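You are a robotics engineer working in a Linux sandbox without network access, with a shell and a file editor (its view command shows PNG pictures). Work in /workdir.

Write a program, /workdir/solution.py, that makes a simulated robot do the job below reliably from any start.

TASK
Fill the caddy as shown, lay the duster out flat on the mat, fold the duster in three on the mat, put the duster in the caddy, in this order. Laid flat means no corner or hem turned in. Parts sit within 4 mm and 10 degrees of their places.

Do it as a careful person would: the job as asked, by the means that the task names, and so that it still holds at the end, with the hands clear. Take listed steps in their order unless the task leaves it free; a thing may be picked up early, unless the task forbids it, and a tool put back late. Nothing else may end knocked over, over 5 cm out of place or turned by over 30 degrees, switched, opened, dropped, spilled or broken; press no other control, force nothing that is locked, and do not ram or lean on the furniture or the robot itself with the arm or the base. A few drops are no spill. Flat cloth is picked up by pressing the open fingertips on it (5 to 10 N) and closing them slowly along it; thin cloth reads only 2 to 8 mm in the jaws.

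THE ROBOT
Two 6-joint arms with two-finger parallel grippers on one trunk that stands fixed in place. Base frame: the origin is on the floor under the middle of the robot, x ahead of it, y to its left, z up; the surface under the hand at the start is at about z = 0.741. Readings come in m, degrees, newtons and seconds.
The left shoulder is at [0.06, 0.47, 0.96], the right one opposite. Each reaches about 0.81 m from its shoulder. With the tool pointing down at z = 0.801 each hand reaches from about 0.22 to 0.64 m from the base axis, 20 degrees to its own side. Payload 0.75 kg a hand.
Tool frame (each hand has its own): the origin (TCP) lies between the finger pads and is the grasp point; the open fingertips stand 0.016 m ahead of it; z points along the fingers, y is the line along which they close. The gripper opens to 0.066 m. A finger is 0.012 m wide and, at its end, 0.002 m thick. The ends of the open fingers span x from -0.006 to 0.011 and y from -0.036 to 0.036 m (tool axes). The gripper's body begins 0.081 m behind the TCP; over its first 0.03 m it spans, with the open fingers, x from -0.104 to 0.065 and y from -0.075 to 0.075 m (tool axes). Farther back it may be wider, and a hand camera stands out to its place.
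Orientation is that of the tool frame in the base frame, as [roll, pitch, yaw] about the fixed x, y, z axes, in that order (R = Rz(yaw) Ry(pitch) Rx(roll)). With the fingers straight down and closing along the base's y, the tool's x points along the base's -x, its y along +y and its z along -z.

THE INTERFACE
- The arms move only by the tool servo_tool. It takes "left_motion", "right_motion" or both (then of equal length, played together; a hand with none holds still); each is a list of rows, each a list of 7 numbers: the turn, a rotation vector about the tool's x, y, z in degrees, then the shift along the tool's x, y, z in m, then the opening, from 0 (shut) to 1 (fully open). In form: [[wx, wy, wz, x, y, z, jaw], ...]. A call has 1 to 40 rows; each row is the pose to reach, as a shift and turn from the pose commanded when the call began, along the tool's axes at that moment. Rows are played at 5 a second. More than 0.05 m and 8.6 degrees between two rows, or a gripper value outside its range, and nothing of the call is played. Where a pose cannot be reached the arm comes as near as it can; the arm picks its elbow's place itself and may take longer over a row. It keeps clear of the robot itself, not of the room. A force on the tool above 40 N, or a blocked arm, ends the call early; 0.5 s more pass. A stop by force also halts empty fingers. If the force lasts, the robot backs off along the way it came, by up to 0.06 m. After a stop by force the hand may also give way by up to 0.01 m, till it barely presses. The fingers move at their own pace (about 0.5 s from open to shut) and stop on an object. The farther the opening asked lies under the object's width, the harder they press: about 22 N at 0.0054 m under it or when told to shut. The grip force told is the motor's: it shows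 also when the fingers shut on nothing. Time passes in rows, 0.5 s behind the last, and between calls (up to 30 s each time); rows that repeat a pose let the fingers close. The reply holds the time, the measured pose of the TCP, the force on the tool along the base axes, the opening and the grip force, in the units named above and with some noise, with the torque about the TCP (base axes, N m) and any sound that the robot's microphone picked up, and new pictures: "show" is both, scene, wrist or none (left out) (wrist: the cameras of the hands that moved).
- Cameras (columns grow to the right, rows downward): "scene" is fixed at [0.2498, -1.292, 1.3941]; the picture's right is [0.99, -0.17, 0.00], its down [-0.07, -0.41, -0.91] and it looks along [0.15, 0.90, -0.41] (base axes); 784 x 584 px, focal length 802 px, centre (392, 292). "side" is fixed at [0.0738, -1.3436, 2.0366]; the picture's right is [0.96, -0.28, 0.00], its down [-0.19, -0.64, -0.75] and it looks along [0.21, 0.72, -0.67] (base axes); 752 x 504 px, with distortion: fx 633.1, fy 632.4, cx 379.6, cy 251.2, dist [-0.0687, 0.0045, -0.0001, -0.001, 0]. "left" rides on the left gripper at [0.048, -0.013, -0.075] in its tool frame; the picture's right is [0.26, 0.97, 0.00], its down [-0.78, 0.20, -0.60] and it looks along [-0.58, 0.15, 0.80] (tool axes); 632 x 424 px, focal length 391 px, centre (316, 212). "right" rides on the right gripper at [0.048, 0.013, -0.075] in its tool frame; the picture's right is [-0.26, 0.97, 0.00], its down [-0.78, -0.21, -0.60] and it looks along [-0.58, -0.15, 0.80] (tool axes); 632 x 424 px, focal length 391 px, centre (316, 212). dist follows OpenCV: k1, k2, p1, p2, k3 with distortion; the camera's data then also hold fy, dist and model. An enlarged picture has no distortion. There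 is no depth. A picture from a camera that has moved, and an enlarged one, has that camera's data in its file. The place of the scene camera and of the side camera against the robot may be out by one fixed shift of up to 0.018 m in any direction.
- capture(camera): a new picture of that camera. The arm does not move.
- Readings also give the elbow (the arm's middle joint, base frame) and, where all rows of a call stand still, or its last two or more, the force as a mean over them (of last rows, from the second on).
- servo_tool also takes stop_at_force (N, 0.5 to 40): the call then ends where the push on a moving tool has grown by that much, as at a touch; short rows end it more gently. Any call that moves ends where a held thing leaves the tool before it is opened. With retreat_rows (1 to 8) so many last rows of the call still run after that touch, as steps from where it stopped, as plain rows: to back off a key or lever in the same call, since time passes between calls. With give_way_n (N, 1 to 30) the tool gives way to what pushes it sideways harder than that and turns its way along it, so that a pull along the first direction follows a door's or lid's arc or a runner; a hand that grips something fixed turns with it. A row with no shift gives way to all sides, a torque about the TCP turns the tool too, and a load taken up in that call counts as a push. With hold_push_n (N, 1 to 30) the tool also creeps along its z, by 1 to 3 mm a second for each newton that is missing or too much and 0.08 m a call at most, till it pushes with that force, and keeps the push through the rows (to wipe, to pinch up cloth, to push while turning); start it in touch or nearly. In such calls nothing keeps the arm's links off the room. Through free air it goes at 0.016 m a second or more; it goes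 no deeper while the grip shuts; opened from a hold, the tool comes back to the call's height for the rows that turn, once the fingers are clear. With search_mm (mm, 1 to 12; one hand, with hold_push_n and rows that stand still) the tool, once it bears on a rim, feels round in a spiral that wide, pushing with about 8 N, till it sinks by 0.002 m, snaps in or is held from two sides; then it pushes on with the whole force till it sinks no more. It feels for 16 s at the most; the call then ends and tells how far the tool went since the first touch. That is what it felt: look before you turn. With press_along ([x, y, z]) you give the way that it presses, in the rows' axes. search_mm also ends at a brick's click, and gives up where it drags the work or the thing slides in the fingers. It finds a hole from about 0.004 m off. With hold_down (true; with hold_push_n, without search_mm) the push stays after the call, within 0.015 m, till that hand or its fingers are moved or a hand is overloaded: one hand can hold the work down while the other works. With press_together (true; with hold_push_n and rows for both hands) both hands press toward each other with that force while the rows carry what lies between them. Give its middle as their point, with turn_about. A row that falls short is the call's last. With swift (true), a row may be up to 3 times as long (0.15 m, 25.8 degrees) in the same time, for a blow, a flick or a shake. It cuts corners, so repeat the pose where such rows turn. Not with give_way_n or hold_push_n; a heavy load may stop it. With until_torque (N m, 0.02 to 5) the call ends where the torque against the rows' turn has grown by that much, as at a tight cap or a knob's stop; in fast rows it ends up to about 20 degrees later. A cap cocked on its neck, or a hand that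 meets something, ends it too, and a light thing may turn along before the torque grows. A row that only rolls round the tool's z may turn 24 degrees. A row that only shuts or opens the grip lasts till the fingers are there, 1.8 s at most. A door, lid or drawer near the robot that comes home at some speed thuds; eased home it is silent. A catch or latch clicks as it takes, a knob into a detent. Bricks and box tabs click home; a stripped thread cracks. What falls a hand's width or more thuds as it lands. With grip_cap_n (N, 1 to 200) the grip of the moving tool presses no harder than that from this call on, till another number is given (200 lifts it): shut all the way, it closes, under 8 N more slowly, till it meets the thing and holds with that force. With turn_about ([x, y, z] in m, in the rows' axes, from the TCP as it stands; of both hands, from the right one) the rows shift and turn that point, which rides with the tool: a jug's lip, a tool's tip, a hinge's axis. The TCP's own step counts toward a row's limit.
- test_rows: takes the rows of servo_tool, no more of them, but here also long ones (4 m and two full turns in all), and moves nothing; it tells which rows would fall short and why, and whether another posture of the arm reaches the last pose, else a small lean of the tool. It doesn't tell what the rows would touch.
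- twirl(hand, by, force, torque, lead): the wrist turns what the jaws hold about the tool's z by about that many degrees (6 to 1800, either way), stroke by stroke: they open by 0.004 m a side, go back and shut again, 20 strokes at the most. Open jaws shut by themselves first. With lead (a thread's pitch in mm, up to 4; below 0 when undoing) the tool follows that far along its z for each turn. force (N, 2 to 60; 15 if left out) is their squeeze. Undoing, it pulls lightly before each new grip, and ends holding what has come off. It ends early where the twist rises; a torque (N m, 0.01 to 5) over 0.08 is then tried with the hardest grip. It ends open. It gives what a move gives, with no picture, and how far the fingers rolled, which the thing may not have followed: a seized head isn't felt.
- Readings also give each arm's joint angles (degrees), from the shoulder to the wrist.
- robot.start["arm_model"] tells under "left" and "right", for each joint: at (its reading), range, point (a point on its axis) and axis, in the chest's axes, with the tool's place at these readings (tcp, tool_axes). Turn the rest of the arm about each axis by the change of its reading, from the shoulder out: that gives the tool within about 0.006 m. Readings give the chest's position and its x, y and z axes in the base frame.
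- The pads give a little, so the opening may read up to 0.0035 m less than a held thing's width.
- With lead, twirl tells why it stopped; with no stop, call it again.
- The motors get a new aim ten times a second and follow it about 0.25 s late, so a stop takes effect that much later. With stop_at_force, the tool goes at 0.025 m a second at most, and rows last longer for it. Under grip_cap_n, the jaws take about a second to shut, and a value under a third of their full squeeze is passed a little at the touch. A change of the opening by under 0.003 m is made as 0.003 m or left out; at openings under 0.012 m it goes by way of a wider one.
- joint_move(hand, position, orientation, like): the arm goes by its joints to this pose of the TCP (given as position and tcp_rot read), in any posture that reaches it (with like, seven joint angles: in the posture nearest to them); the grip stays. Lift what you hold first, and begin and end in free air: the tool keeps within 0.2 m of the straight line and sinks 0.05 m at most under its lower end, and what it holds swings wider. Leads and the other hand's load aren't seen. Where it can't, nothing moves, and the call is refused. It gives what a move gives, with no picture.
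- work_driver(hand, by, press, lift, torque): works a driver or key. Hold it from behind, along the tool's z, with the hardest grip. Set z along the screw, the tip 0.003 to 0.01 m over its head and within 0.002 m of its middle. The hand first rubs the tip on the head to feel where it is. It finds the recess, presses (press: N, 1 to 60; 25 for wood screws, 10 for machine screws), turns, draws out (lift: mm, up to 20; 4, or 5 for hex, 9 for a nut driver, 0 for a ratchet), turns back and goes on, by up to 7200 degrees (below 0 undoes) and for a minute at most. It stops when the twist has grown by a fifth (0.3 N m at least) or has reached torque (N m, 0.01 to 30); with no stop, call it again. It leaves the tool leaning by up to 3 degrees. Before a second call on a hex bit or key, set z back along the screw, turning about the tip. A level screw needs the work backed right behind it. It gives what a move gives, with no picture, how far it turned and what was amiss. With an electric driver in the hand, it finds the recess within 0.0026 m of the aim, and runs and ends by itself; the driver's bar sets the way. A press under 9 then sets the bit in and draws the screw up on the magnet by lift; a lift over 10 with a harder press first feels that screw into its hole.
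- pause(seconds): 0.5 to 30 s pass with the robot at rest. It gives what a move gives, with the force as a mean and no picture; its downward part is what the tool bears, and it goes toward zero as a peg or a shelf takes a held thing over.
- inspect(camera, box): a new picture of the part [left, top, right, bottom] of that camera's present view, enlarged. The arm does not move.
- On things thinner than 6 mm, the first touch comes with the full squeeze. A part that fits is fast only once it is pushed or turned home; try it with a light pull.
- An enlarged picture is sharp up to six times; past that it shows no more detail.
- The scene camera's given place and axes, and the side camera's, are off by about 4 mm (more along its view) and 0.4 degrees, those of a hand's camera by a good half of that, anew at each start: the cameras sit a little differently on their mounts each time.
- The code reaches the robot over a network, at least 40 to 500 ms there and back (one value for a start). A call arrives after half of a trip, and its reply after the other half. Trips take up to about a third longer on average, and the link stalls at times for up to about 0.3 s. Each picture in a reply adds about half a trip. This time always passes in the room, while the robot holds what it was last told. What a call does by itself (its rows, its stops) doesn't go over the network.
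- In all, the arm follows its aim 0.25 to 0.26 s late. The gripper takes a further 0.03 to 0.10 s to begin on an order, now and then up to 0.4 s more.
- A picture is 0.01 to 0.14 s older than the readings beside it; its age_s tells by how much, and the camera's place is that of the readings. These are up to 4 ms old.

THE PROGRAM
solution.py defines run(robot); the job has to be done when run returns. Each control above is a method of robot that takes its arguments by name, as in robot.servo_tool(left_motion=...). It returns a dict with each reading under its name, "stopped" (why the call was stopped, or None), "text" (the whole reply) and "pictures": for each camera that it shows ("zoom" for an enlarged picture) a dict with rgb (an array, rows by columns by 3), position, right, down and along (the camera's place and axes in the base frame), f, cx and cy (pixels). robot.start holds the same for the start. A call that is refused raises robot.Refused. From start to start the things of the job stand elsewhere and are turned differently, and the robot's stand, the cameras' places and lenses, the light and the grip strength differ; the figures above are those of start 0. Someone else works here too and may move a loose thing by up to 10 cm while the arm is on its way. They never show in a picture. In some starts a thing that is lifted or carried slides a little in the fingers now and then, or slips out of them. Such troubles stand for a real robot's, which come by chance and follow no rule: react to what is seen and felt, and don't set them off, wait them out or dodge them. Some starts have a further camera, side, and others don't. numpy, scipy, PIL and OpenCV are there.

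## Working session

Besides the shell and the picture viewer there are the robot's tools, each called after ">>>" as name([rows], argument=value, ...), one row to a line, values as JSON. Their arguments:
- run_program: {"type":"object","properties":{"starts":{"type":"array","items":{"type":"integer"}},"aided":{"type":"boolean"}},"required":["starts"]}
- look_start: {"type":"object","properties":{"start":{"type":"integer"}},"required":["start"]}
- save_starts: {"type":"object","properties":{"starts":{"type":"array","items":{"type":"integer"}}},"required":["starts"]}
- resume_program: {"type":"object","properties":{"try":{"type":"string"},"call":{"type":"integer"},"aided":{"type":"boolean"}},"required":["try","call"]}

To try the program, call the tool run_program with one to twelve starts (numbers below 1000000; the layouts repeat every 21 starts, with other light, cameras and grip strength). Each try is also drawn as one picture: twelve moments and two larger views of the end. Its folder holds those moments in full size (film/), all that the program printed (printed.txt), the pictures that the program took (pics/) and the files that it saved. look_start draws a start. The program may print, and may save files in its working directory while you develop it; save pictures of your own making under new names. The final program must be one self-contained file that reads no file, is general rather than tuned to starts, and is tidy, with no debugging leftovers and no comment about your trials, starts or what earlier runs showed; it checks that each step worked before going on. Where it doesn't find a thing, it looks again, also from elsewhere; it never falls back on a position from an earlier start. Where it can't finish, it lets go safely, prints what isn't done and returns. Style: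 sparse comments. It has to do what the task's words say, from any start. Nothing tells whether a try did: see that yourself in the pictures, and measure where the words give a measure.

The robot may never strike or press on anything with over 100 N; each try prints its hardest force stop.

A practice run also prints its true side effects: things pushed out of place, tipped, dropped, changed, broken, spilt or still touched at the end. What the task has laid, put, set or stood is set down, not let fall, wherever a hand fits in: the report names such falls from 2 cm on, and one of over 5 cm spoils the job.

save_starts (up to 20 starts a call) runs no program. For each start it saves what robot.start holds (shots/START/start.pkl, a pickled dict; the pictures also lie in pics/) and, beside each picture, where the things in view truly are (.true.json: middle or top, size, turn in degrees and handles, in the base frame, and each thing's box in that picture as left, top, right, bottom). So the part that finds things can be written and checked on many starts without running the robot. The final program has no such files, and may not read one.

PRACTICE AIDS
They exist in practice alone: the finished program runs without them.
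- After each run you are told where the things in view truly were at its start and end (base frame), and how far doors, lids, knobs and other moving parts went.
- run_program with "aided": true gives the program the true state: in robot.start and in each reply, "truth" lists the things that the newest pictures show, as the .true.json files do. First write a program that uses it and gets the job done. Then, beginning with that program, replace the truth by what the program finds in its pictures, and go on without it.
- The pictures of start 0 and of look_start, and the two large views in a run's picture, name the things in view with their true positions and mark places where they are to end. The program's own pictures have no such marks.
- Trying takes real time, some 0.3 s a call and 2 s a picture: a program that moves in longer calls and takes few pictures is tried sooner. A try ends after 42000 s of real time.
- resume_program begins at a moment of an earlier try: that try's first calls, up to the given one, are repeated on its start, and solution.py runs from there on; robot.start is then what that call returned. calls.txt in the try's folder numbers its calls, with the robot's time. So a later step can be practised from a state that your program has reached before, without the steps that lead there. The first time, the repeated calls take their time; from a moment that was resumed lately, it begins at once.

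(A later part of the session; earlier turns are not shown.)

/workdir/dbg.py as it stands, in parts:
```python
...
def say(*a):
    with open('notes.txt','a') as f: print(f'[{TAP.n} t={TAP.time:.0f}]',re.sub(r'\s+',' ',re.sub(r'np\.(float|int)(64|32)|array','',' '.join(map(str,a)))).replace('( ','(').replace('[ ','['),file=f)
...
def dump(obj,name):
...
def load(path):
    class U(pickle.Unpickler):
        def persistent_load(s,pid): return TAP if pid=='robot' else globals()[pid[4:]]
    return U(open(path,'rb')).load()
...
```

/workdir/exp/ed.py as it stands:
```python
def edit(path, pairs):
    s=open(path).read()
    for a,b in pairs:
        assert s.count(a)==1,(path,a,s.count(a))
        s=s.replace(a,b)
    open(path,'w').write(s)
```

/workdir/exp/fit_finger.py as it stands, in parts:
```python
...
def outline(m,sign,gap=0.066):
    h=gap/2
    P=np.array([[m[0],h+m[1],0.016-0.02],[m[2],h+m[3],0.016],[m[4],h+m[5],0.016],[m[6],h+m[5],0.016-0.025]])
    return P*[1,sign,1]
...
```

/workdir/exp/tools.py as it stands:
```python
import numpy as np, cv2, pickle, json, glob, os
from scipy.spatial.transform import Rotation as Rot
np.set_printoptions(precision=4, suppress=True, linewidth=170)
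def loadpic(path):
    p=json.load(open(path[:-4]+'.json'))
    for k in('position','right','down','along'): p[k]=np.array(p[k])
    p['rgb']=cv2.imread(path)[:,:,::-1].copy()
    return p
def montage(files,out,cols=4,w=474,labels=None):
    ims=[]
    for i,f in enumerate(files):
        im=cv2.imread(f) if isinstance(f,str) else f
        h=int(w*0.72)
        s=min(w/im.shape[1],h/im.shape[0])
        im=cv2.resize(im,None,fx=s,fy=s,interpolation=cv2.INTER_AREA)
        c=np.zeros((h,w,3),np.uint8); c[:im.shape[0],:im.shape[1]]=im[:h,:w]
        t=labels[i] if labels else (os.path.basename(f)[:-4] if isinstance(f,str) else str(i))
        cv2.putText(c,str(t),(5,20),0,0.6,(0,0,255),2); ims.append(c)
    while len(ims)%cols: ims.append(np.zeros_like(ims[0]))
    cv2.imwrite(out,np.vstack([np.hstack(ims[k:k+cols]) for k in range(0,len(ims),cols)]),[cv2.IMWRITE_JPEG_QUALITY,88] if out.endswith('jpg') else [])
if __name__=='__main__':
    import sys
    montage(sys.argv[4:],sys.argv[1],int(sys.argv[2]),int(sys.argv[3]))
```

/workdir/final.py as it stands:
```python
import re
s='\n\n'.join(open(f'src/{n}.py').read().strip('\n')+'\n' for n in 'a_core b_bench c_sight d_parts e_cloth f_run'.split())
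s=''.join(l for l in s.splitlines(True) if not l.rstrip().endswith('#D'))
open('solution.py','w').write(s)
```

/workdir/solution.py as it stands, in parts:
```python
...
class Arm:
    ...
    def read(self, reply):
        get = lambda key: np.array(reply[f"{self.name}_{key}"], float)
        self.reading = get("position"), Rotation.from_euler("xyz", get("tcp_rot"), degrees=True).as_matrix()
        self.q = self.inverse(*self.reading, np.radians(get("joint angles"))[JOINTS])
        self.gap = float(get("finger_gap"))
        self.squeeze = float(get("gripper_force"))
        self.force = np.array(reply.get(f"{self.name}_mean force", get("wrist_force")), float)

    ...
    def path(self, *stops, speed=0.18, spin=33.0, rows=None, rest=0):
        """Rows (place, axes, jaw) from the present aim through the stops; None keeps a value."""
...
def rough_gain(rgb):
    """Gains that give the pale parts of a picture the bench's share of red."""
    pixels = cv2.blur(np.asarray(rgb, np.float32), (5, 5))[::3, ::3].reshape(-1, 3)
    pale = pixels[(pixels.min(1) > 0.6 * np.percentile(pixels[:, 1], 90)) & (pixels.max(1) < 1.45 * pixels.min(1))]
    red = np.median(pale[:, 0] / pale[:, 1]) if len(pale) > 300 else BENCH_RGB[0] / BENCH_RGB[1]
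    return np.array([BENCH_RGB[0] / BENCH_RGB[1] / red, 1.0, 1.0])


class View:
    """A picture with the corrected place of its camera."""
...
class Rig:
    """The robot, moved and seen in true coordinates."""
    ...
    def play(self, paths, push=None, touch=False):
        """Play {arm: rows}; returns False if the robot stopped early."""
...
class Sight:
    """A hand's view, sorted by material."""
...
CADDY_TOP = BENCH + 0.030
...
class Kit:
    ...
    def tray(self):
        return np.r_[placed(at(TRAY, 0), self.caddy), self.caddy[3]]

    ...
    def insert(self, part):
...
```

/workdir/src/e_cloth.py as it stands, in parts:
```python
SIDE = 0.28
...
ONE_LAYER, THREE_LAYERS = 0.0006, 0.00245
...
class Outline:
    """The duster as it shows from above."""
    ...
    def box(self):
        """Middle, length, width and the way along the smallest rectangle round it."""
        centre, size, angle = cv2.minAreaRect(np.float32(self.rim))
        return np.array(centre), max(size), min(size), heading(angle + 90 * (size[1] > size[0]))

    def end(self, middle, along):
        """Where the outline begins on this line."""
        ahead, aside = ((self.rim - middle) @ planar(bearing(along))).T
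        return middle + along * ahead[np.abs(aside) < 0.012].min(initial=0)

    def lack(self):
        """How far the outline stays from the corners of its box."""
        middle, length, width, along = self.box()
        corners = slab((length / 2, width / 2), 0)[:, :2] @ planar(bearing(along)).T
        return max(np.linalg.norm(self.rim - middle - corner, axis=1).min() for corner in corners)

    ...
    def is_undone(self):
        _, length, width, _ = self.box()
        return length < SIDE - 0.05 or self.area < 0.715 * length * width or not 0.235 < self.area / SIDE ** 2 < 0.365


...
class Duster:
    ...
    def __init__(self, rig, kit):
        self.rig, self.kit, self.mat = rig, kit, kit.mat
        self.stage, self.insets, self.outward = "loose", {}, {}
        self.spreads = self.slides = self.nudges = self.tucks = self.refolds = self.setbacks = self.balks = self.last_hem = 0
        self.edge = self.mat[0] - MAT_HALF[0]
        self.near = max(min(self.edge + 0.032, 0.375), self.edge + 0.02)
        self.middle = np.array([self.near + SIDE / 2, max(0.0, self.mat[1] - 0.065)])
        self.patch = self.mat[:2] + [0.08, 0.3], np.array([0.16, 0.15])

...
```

View /tmp/m0.png

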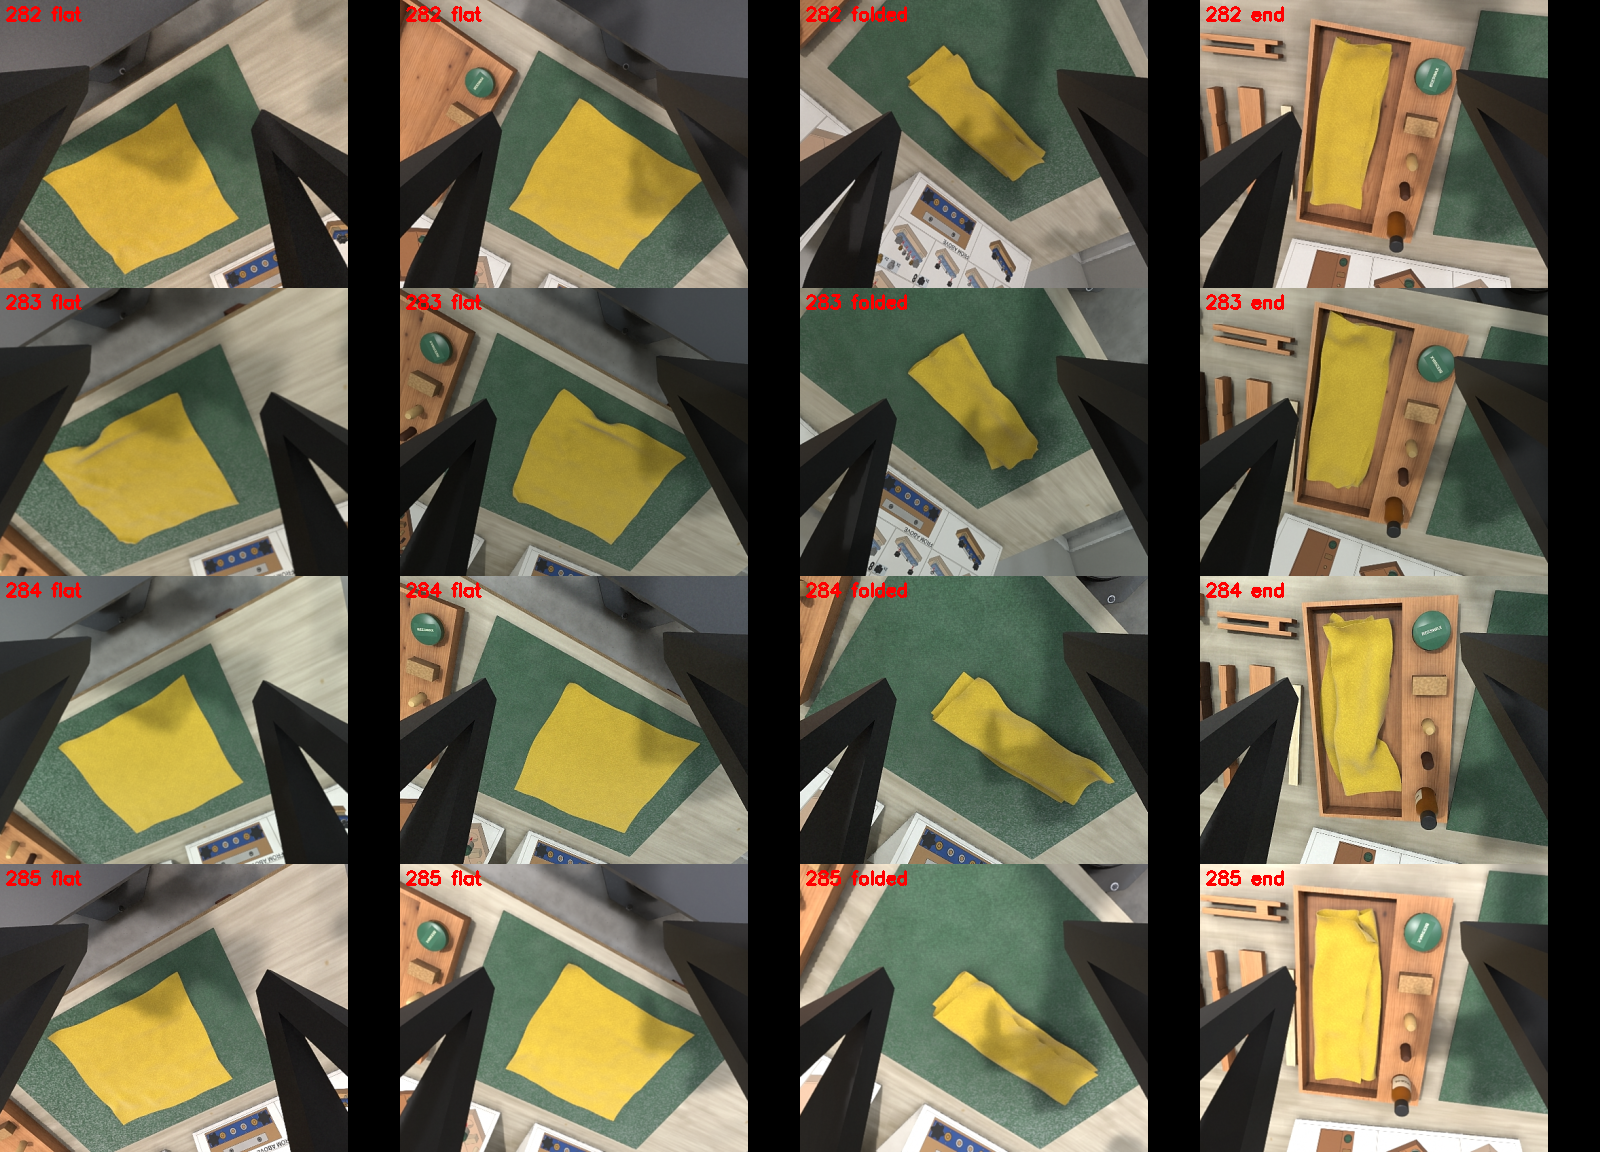

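View /tmp/m4.png

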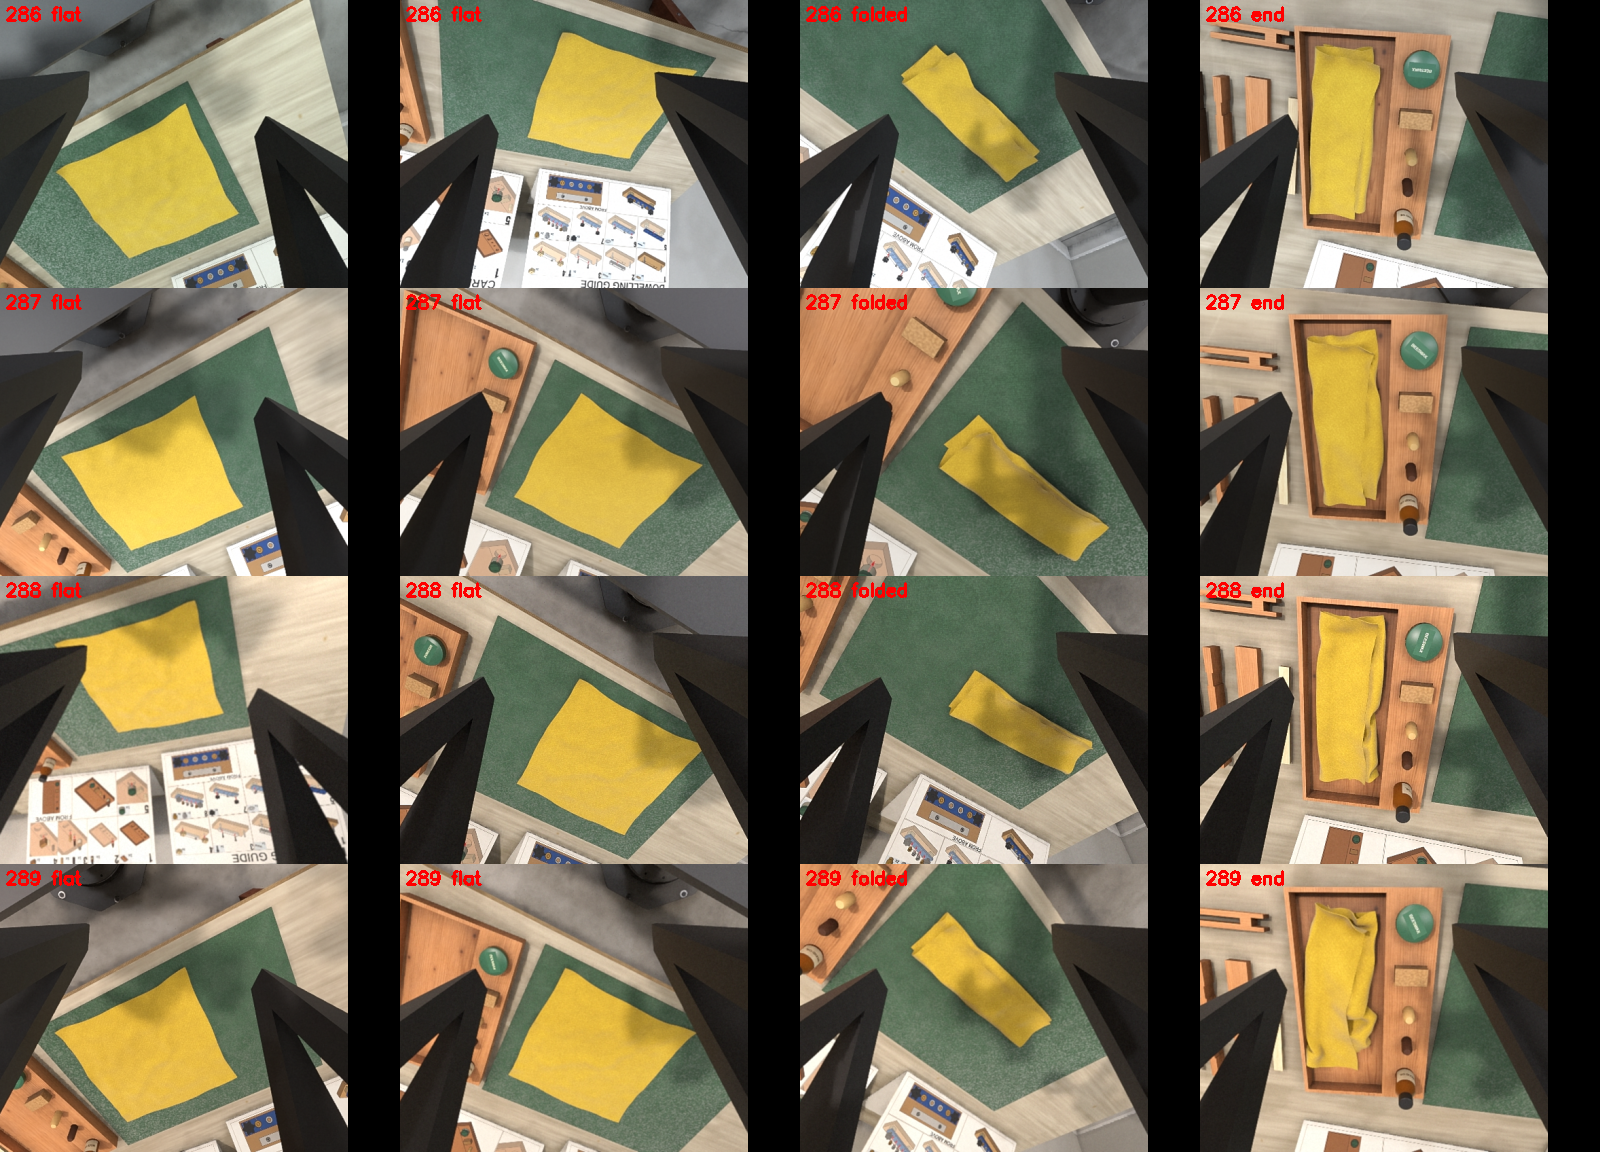

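View /tmp/m8.png

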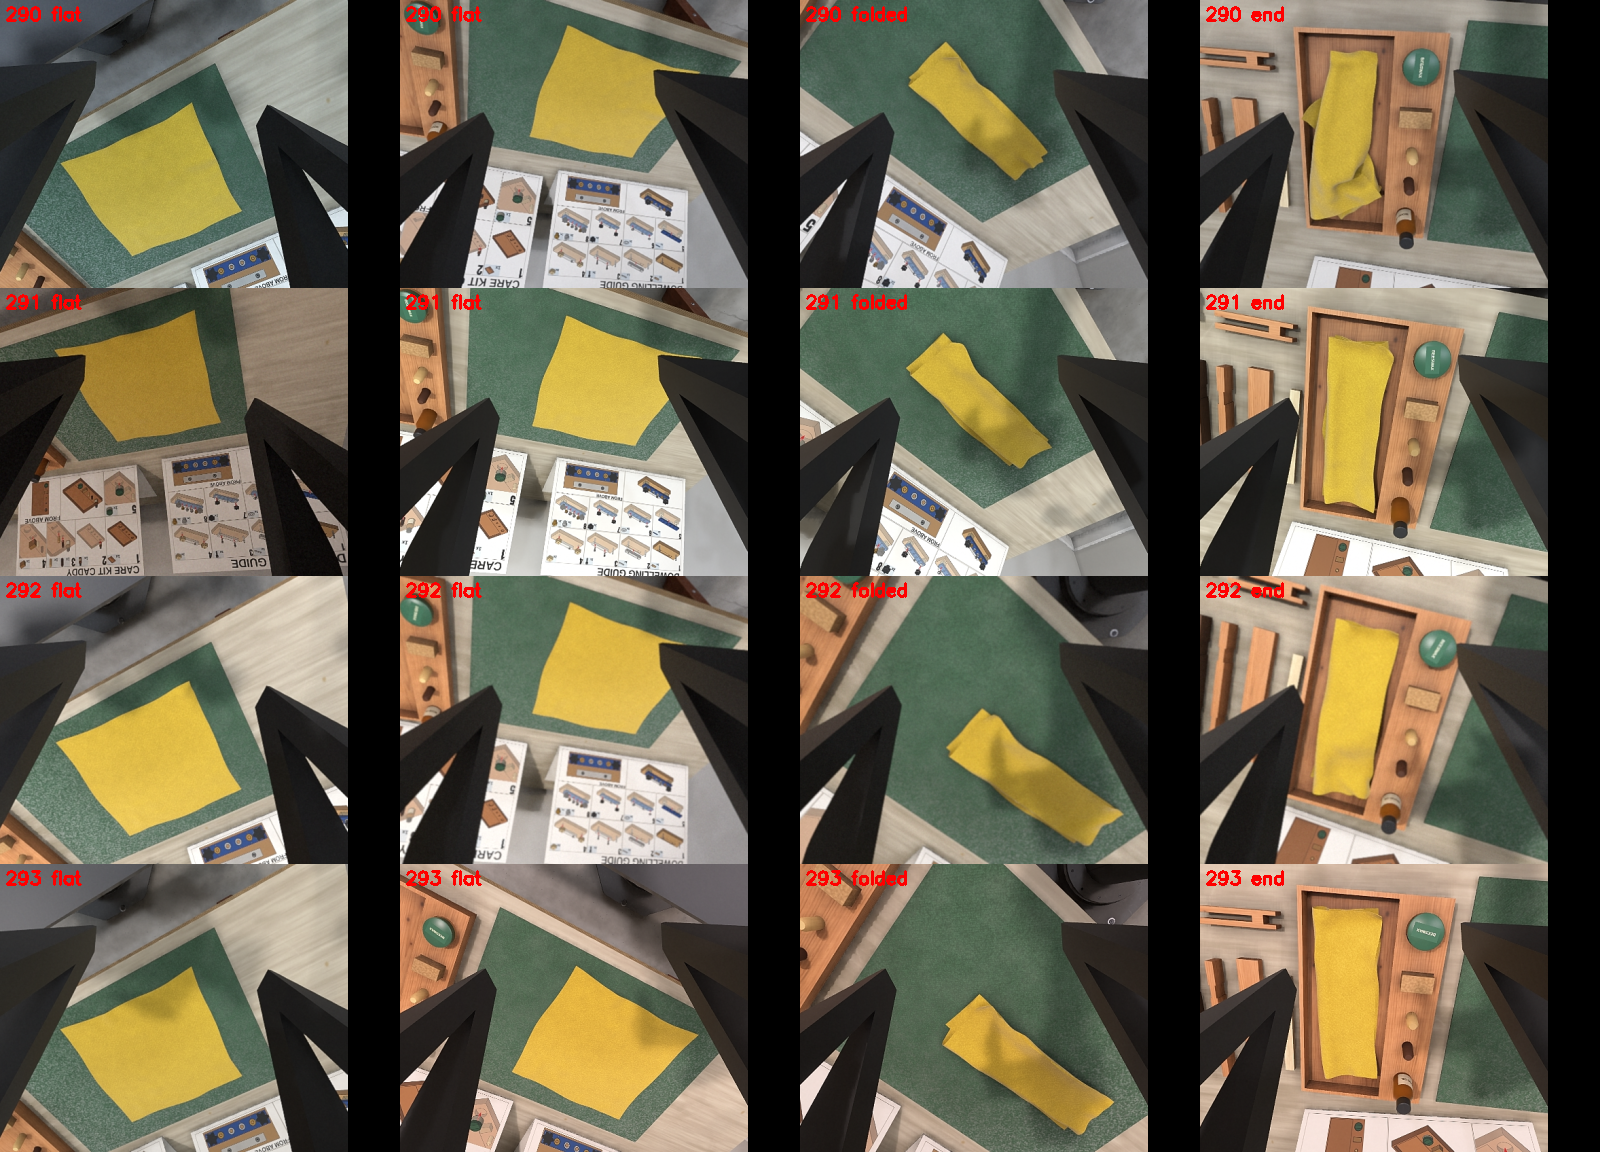

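```bash
cd /workdir; tail -32 runs/049_start290/calls.txt | awk '{printf "%s:%s %.1f; ", $1,substr($4,1,3),$2-p; p=$2}'; echo; python - <<'EOF'
import sys,glob,cv2,json,numpy as np; sys.path.insert(0,'/workdir/exp')
from tools import montage,loadpic
G={}; exec(open('/workdir/solution.py').read(),G); globals().update({k:v for k,v in G.items() if k[0]!='_'})
ims=[];lab=[]
for s,n in ((283,6),(284,2),(285,2)):
    fs=sorted(f for f in glob.glob(f'runs/049_start{s}/pics/*.png') if 'left' in f or 'right' in f)
    z=[json.load(open(f[:-3]+'json'))['position'][2] for f in fs]
    pairs=[i for i in range(len(fs)-1) if 'left.png' in fs[i] and 'right.png' in fs[i+1] and z[i]>0.98 and z[i+1]>0.98]
    if s==283: use=[fs[i+1] for i in pairs[-6:-1]]
    else: use=[fs[pairs[-2]+1],fs[pairs[-2]+3]]
    for f in use:
        im=cv2.imread(f); ims.append(im[10:400,90:540] if f!=use[-1] or s==283 else im); lab.append(f'{s} '+f.split('/')[-1][:3])
for s in (289,290):
    f=sorted(glob.glob(f'runs/049_start{s}/pics/*right.png'))[-1]; ims.append(cv2.imread(f)[10:400,90:540]); lab.append(f'{s} end')
f=sorted(glob.glob(f'runs/049_start290/pics/*right.png'))[-2]; ims.append(cv2.imread(f)); lab.append('290 close')
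montage(ims,'/tmp/a.png',4,470,lab)
EOF
python exp/trayf.py 049 2>&1 | head -4; python - <<'EOF'
import shutil; shutil.copy('/tmp/a.png','/tmp/tray.png')
EOF
```

```text
285:cap 355.3; 286:ser 3.6; 287:cap 0.1; 288:ser 1.8; 289:ser 0.7; 290:ser 0.8; 291:ser 1.0; 292:ser 1.6; 293:ser 1.2; 294:ser 1.7; 295:ser 0.9; 296:ser 1.8; 297:ser 0.7; 298:ser 1.2; 299:ser 1.2; 300:cap 0.0; 301:ser 1.8; 302:ser 0.8; 303:ser 1.1; 304:ser 1.5; 305:ser 0.7; 306:ser 1.2; 307:ser 0.9; 308:ser 3.4; 309:ser 7.6; 310:ser 6.4; 311:ser 1.0; 312:ser 1.8; 313:ser 1.1; 314:ser 4.3; 315:cap 0.1; 316:ser 2.1; 
049:290 area 0.293 L 0.271 W 0.116 lack 0.048 minw 0.066 fill 0.73
049:284 area 0.325 L 0.281 W 0.117 lack 0.028 minw 0.087 fill 0.78
049:289 area 0.307 L 0.257 W 0.112 lack 0.027 minw 0.084 fill 0.84
049:291 area 0.300 L 0.286 W 0.096 lack 0.013 minw 0.080 fill 0.85
```

```bash
cd /workdir; python - <<'EOF'
import sys,glob,cv2,json,numpy as np; sys.path.insert(0,'/workdir/exp')
from tools import montage,loadpic
ims=[];lab=[]
for s,n in ((283,6),(284,2),(285,2)):
    fs=sorted(f for f in glob.glob(f'runs/049_start{s}/pics/*.png') if 'left' in f or 'right' in f)
    z=[json.load(open(f[:-3]+'json'))['position'][2] for f in fs]
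    pairs=[i for i in range(len(fs)-1) if 'left.png' in fs[i] and 'right.png' in fs[i+1] and z[i]>0.98 and z[i+1]>0.98]
    if s==283: use=[fs[i+1] for i in pairs[-6:-1]]
    else: use=[fs[pairs[-2]+1],fs[pairs[-2]+3]]
    for f in use:
        im=cv2.imread(f); ims.append(im[10:400,90:540] if f!=use[-1] or s==283 else im); lab.append(f'{s} '+f.split('/')[-1][:3])
for s in (289,290):
    f=sorted(glob.glob(f'runs/049_start{s}/pics/*right.png'))[-1]; ims.append(cv2.imread(f)[10:400,90:540]); lab.append(f'{s} end')
f=sorted(glob.glob(f'runs/049_start290/pics/*right.png'))[-2]; ims.append(cv2.imread(f)); lab.append('290 close')
montage(ims,'/tmp/b.png',4,470,lab)
EOF
for s in 283 289 292; do tail -24 runs/049_start$s/calls.txt | awk '{printf "%s %.1f; ", substr($4,1,3),$2-p; p=$2}'; echo; done
```

```text
ser 538.4; ser 1.1; ser 3.3; cap 0.0; cap 0.2; ser 3.1; cap 0.1; ser 3.5; cap 0.1; ser 1.8; ser 1.0; ser 1.3; ser 1.3; ser 1.2; ser 1.0; ser 3.4; ser 8.0; ser 6.4; ser 1.0; ser 1.8; ser 1.2; ser 4.6; cap 0.0; ser 2.2; 
ser 426.7; ser 1.0; ser 2.5; ser 1.7; ser 1.2; ser 3.3; ser 6.9; ser 6.4; ser 0.9; ser 1.8; ser 1.2; ser 4.4; cap 0.1; ser 2.9; ser 1.8; ser 0.8; ser 0.8; ser 1.0; ser 0.8; ser 1.1; ser 1.6; ser 2.6; cap 0.0; ser 2.4; 
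ser 388.5; ser 1.3; ser 3.9; cap 0.2; cap 0.3; ser 3.3; cap 0.2; ser 3.7; cap 0.2; ser 2.0; ser 1.1; ser 1.7; ser 1.5; ser 1.3; ser 1.1; ser 3.6; ser 8.1; ser 6.6; ser 1.1; ser 1.9; ser 1.3; ser 4.9; cap 0.2; ser 2.5; 
```

View /tmp/b.png

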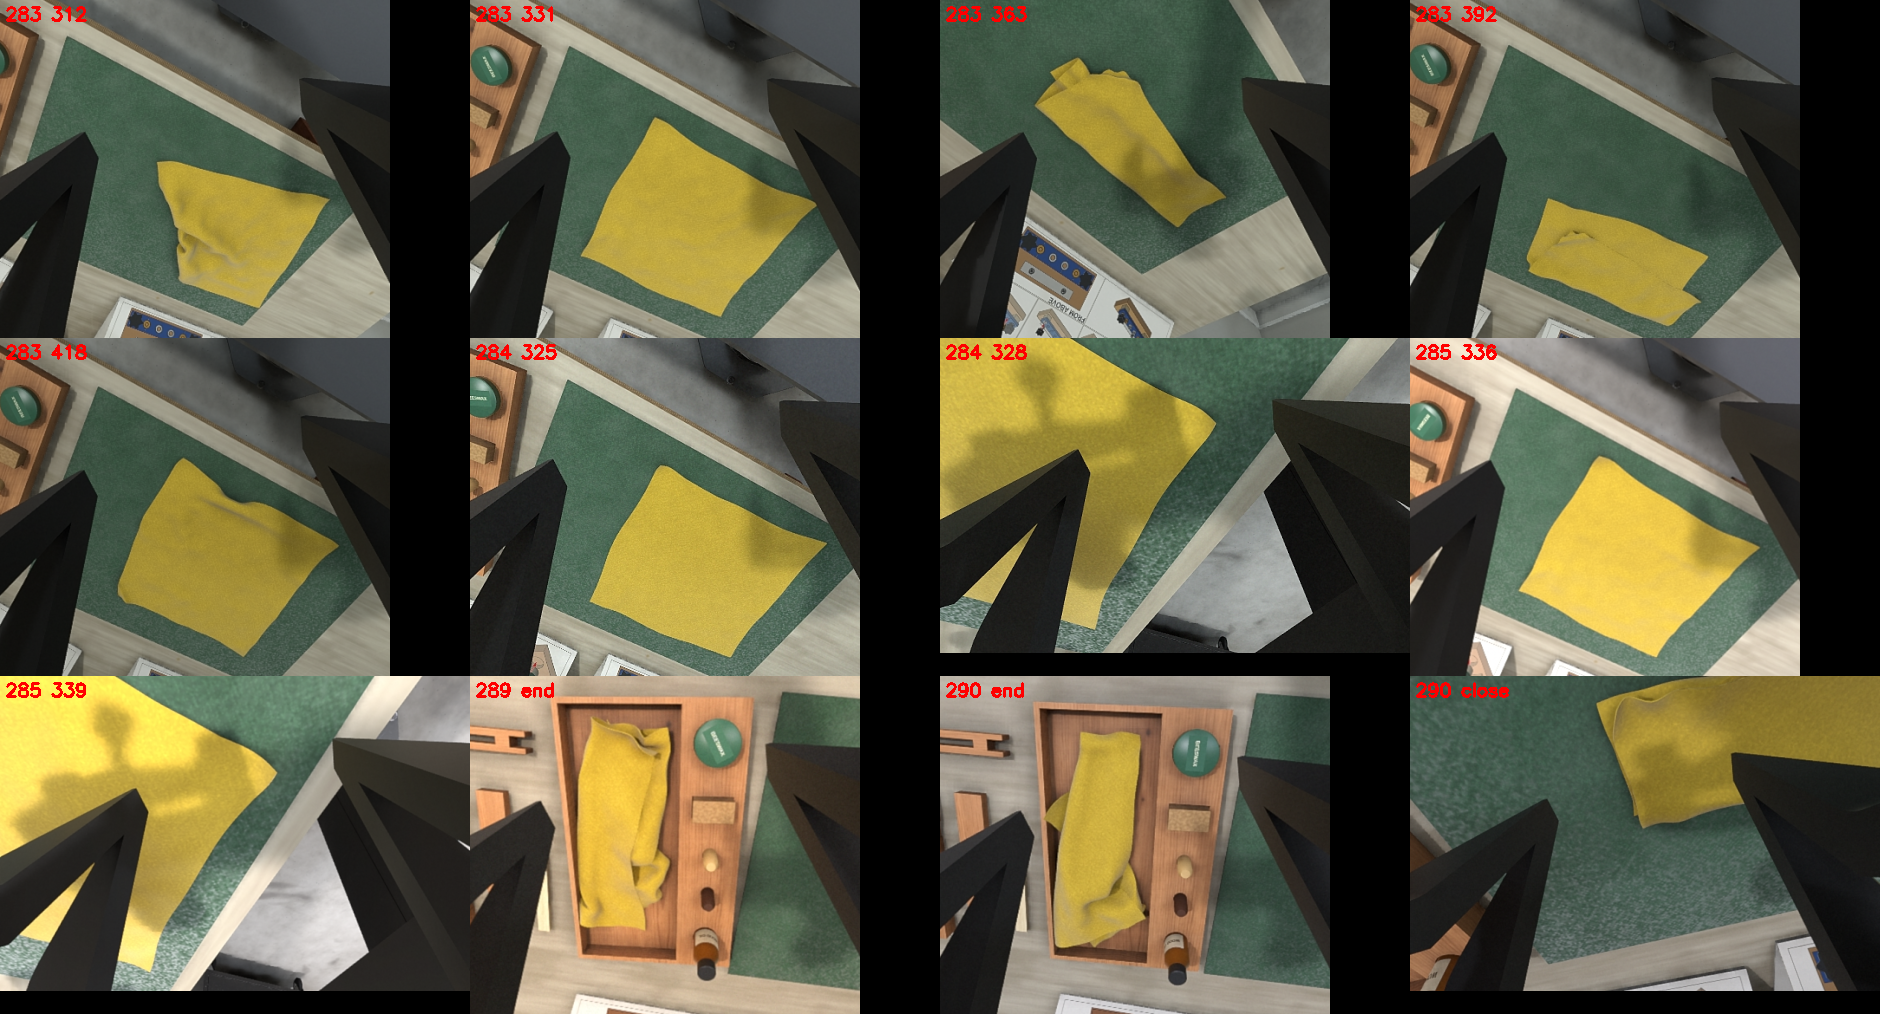

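```bash
cd /workdir; python - <<'EOF'
import sys,glob,cv2,pickle,numpy as np; sys.path.insert(0,'/workdir/exp')
from tools import loadpic
G={}; exec(open('/workdir/solution.py').read(),G); globals().update({k:v for k,v in G.items() if k[0]!='_'})
class B: pass
b=B(); b.start=pickle.load(open(sorted(glob.glob('/workdir/shots/*/start.pkl'))[0],'rb')); eye=Rig(b).right.eye
rows=[]
for r in '032 039 042 043 046 048 049'.split():
  for d in sorted(glob.glob(f'/workdir/runs/{r}_start*')):
    fs=sorted(glob.glob(d+'/pics/*_right.png'),key=lambda f:int(f.split('/')[-1].split('_')[0])); p=loadpic(fs[-1]); p0=loadpic(fs[0])
    v=View(p,rough_gain(p0['rgb'])); R=v.C@eye[1].T; v.tool=(v.c-R@eye[0],R); v.gap=0.066
    try: o=Outline([Sight(v)],np.array([0.5,-0.44]),(0.3,0.25),CADDY_TOP+0.002,("duster",))
    except Exception as e: continue
    m,L,W,al=o.box()
    if m[1]<-0.22: rows.append((d.split('/')[-1],o.area/SIDE**2,L,W,o.lack(),o.area/(L*W),o.true.mean(),o.is_undone()))
rows.sort(key=lambda r:-r[4]); print(len(rows),[r[0] for r in rows if r[-1]])
for r in rows[:9]+[r for r in rows[9:] if r[6]<0.97]: print(r[0],'area %.3f L %.3f W %.3f lack %.3f fill %.2f true %.2f'%r[1:7])
EOF
grep -n "def pinch" -A20 src/e_cloth.py | head -24; grep -n "Too thin" -B2 -A18 src/e_cloth.py
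```

```text
79 ['046_start264']
049_start290 area 0.275 L 0.263 W 0.112 lack 0.047 fill 0.73 true 1.00
046_start264 area 0.248 L 0.264 W 0.114 lack 0.041 fill 0.65 true 1.00
042_start243 area 0.313 L 0.286 W 0.115 lack 0.038 fill 0.75 true 1.00
042_start241 area 0.300 L 0.267 W 0.112 lack 0.035 fill 0.79 true 0.94
043_start255 area 0.325 L 0.278 W 0.111 lack 0.033 fill 0.83 true 1.00
039_start223 area 0.304 L 0.273 W 0.113 lack 0.031 fill 0.77 true 1.00
043_start249 area 0.298 L 0.286 W 0.102 lack 0.030 fill 0.80 true 1.00
032_start219 area 0.273 L 0.274 W 0.099 lack 0.029 fill 0.79 true 1.00
032_start210 area 0.331 L 0.271 W 0.116 lack 0.028 fill 0.82 true 1.00
046_start261 area 0.319 L 0.274 W 0.111 lack 0.028 fill 0.82 true 0.97
042_start240 area 0.324 L 0.272 W 0.104 lack 0.024 fill 0.90 true 0.95
184:    def pinch(self, poses, force=10, sweep=np.zeros(3)):
185-        """Press, shut and lift a little; returns the hands that came up empty."""
186-        rig, push = self.rig, self.press(poses, force)
187-        paths = {}
188-        for arm in poses:
189-            (p, R), jaws = arm.aim, np.linspace(arm.jaw, 0.24, int(arm.jaw / (0.08 if sweep.any() else 0.16)))[1:]
190-            drift = OPENING / 2 * (sweep - abs(R[2, 1]) * UP)
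191-            paths[arm] = [(p + (arm.jaw - max(jaw, 0.1)) * drift, R, jaw) for jaw in np.r_[jaws, 0, 0]]
192-        rig.play(paths, push=push)
193-        for _ in range(2):
194-            if rig.stopped or not all(arm.squeeze > 2 and arm.gap < 0.014 for arm in poses):
195-                rig.play({arm: [arm.aim + (0.0,)] for arm in poses}, push=push)
196-        for _ in range(2):
197-            if rig.play({arm: arm.path((at(arm.aim[0], pose[0][2] + 0.012), None, 0.0), speed=0.03) for arm, pose in poses.items()}, touch=True):
198-                break
199-        say('pinch', [(arm.gap, arm.squeeze) for arm in poses])  #D
200-        return [arm for arm in poses if arm.gap < ONE_LAYER]
201-
202-    def stand_back(self, *busy):
203-        for arm in self.rig.arms:
204-            if arm not in busy and norm(arm.aim[0] - park(arm)[0]) > 0.02:
392-
393-        end, self.outward = outline.end(middle, along), {arm: -along}
394:        # Too thin a pinch has missed the lowest layer; it is laid back and taken anew.
395-        for least, slack, force in ((THREE_LAYERS, 0.015, 12), (THREE_LAYERS - 0.0002, 0.03, 11), (ONE_LAYER, 0.03, 10)):
396-            p, R, _ = scoop(end)
397-            go(rig, arm, (p + R @ [0.035, 0, -0.085], R, 1.0), rest=1)
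398-            close = Outline([Sight(rig.look(arm.name))], end + 0.02 * along, (0.09, 0.09))
399-            duster()  #D
400-            say('end', end, ((close.end(middle, along) - end) * 1e3).round(1), (close.centre - middle) @ planar(90) @ along)  #D
401-            if norm(close.end(middle, along) - end) > slack or abs((close.centre - middle) @ planar(90) @ along) > 0.025:
402-                raise Mishap("the folded duster is not where it was")
403-            end = close.end(middle, along)
404-            self.pinch({arm: scoop(end)}, force, 0.7 * at(along, 0))
405-            if arm.gap > least:
406-                return along
407-            self.put({arm: -0.025 * along}, z=CLOTH + 0.002, force=3, skim=0.01)
408-        raise Mishap("the folded duster could not be picked up")
409-
410-    def stow(self, outline):
411-        """Let the folded duster hang from one end, and lay it along the tray."""
412-        arm = self.rig.right
```

```bash
cd /workdir; cp -r src src_bak_049; cat > /tmp/ed4.py <<'EOF'
import sys; sys.path.insert(0,'/workdir/exp')
from ed import edit
edit('/workdir/src/e_cloth.py',[
("""        return length < SIDE - 0.05 or self.area < 0.715 * length * width or not 0.235 < self.area / SIDE ** 2 < 0.365
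""","""        ragged = self.area < 0.715 * length * width or self.lack() > 0.043
        return ragged or length < SIDE - 0.05 or not 0.235 < self.area / SIDE ** 2 < 0.365
"""),
('self.stage, self.insets, self.outward = "loose", {}, {}','self.stage, self.insets, self.outward, self.jammed = "loose", {}, {}, False'),
("""        rig.play(paths, push=push)
        for _ in range(2):
            if rig.stopped or""","""        self.jammed = not rig.play(paths, push=push)
        for _ in range(2):
            if rig.stopped or"""),
("""        end, self.outward = outline.end(middle, along), {arm: -along}
        # Too thin a pinch has missed the lowest layer; it is laid back and taken anew.
        for least, slack, force in ((THREE_LAYERS, 0.015, 12), (THREE_LAYERS - 0.0002, 0.03, 11), (ONE_LAYER, 0.03, 10)):
""","""        end, force, self.outward = outline.end(middle, along), 12, {arm: -along}
        # A thin or jammed pinch may have missed the lowest layer; it is laid back and taken anew.
        for least, slack in ((THREE_LAYERS, 0.015), (THREE_LAYERS - 0.0002, 0.03), (ONE_LAYER, 0.03)):
"""),
("""            if arm.gap > least:
                return along
""","""            if arm.gap > least and (not self.jammed or least == ONE_LAYER):
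                return along
            force -= 2.5 if self.jammed else 1
"""),
])
EOF
python /tmp/ed4.py; python final.py; cp solution.py final_050.py; diff final_049.py solution.py; python -c "exec(open('solution.py').read())"; grep -c "#D\|say(\|dump(\|open(" solution.py
```

```text
1555c1555,1556
<         return length < SIDE - 0.05 or self.area < 0.715 * length * width or not 0.235 < self.area / SIDE ** 2 < 0.365
---
>         ragged = self.area < 0.715 * length * width or self.lack() > 0.043
>         return ragged or length < SIDE - 0.05 or not 0.235 < self.area / SIDE ** 2 < 0.365
1603c1604
<         self.stage, self.insets, self.outward = "loose", {}, {}
---
>         self.stage, self.insets, self.outward, self.jammed = "loose", {}, {}, False
1650c1651
<         rig.play(paths, push=push)
---
>         self.jammed = not rig.play(paths, push=push)
1842,1844c1843,1845
<         end, self.outward = outline.end(middle, along), {arm: -along}
<         # Too thin a pinch has missed the lowest layer; it is laid back and taken anew.
<         for least, slack, force in ((THREE_LAYERS, 0.015, 12), (THREE_LAYERS - 0.0002, 0.03, 11), (ONE_LAYER, 0.03, 10)):
---
>         end, force, self.outward = outline.end(middle, along), 12, {arm: -along}
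>         # A thin or jammed pinch may have missed the lowest layer; it is laid back and taken anew.
>         for least, slack in ((THREE_LAYERS, 0.015), (THREE_LAYERS - 0.0002, 0.03), (ONE_LAYER, 0.03)):
1852c1853
<             if arm.gap > least:
---
>             if arm.gap > least and (not self.jammed or least == ONE_LAYER):
1853a1855
>             force -= 2.5 if self.jammed else 1
0
```

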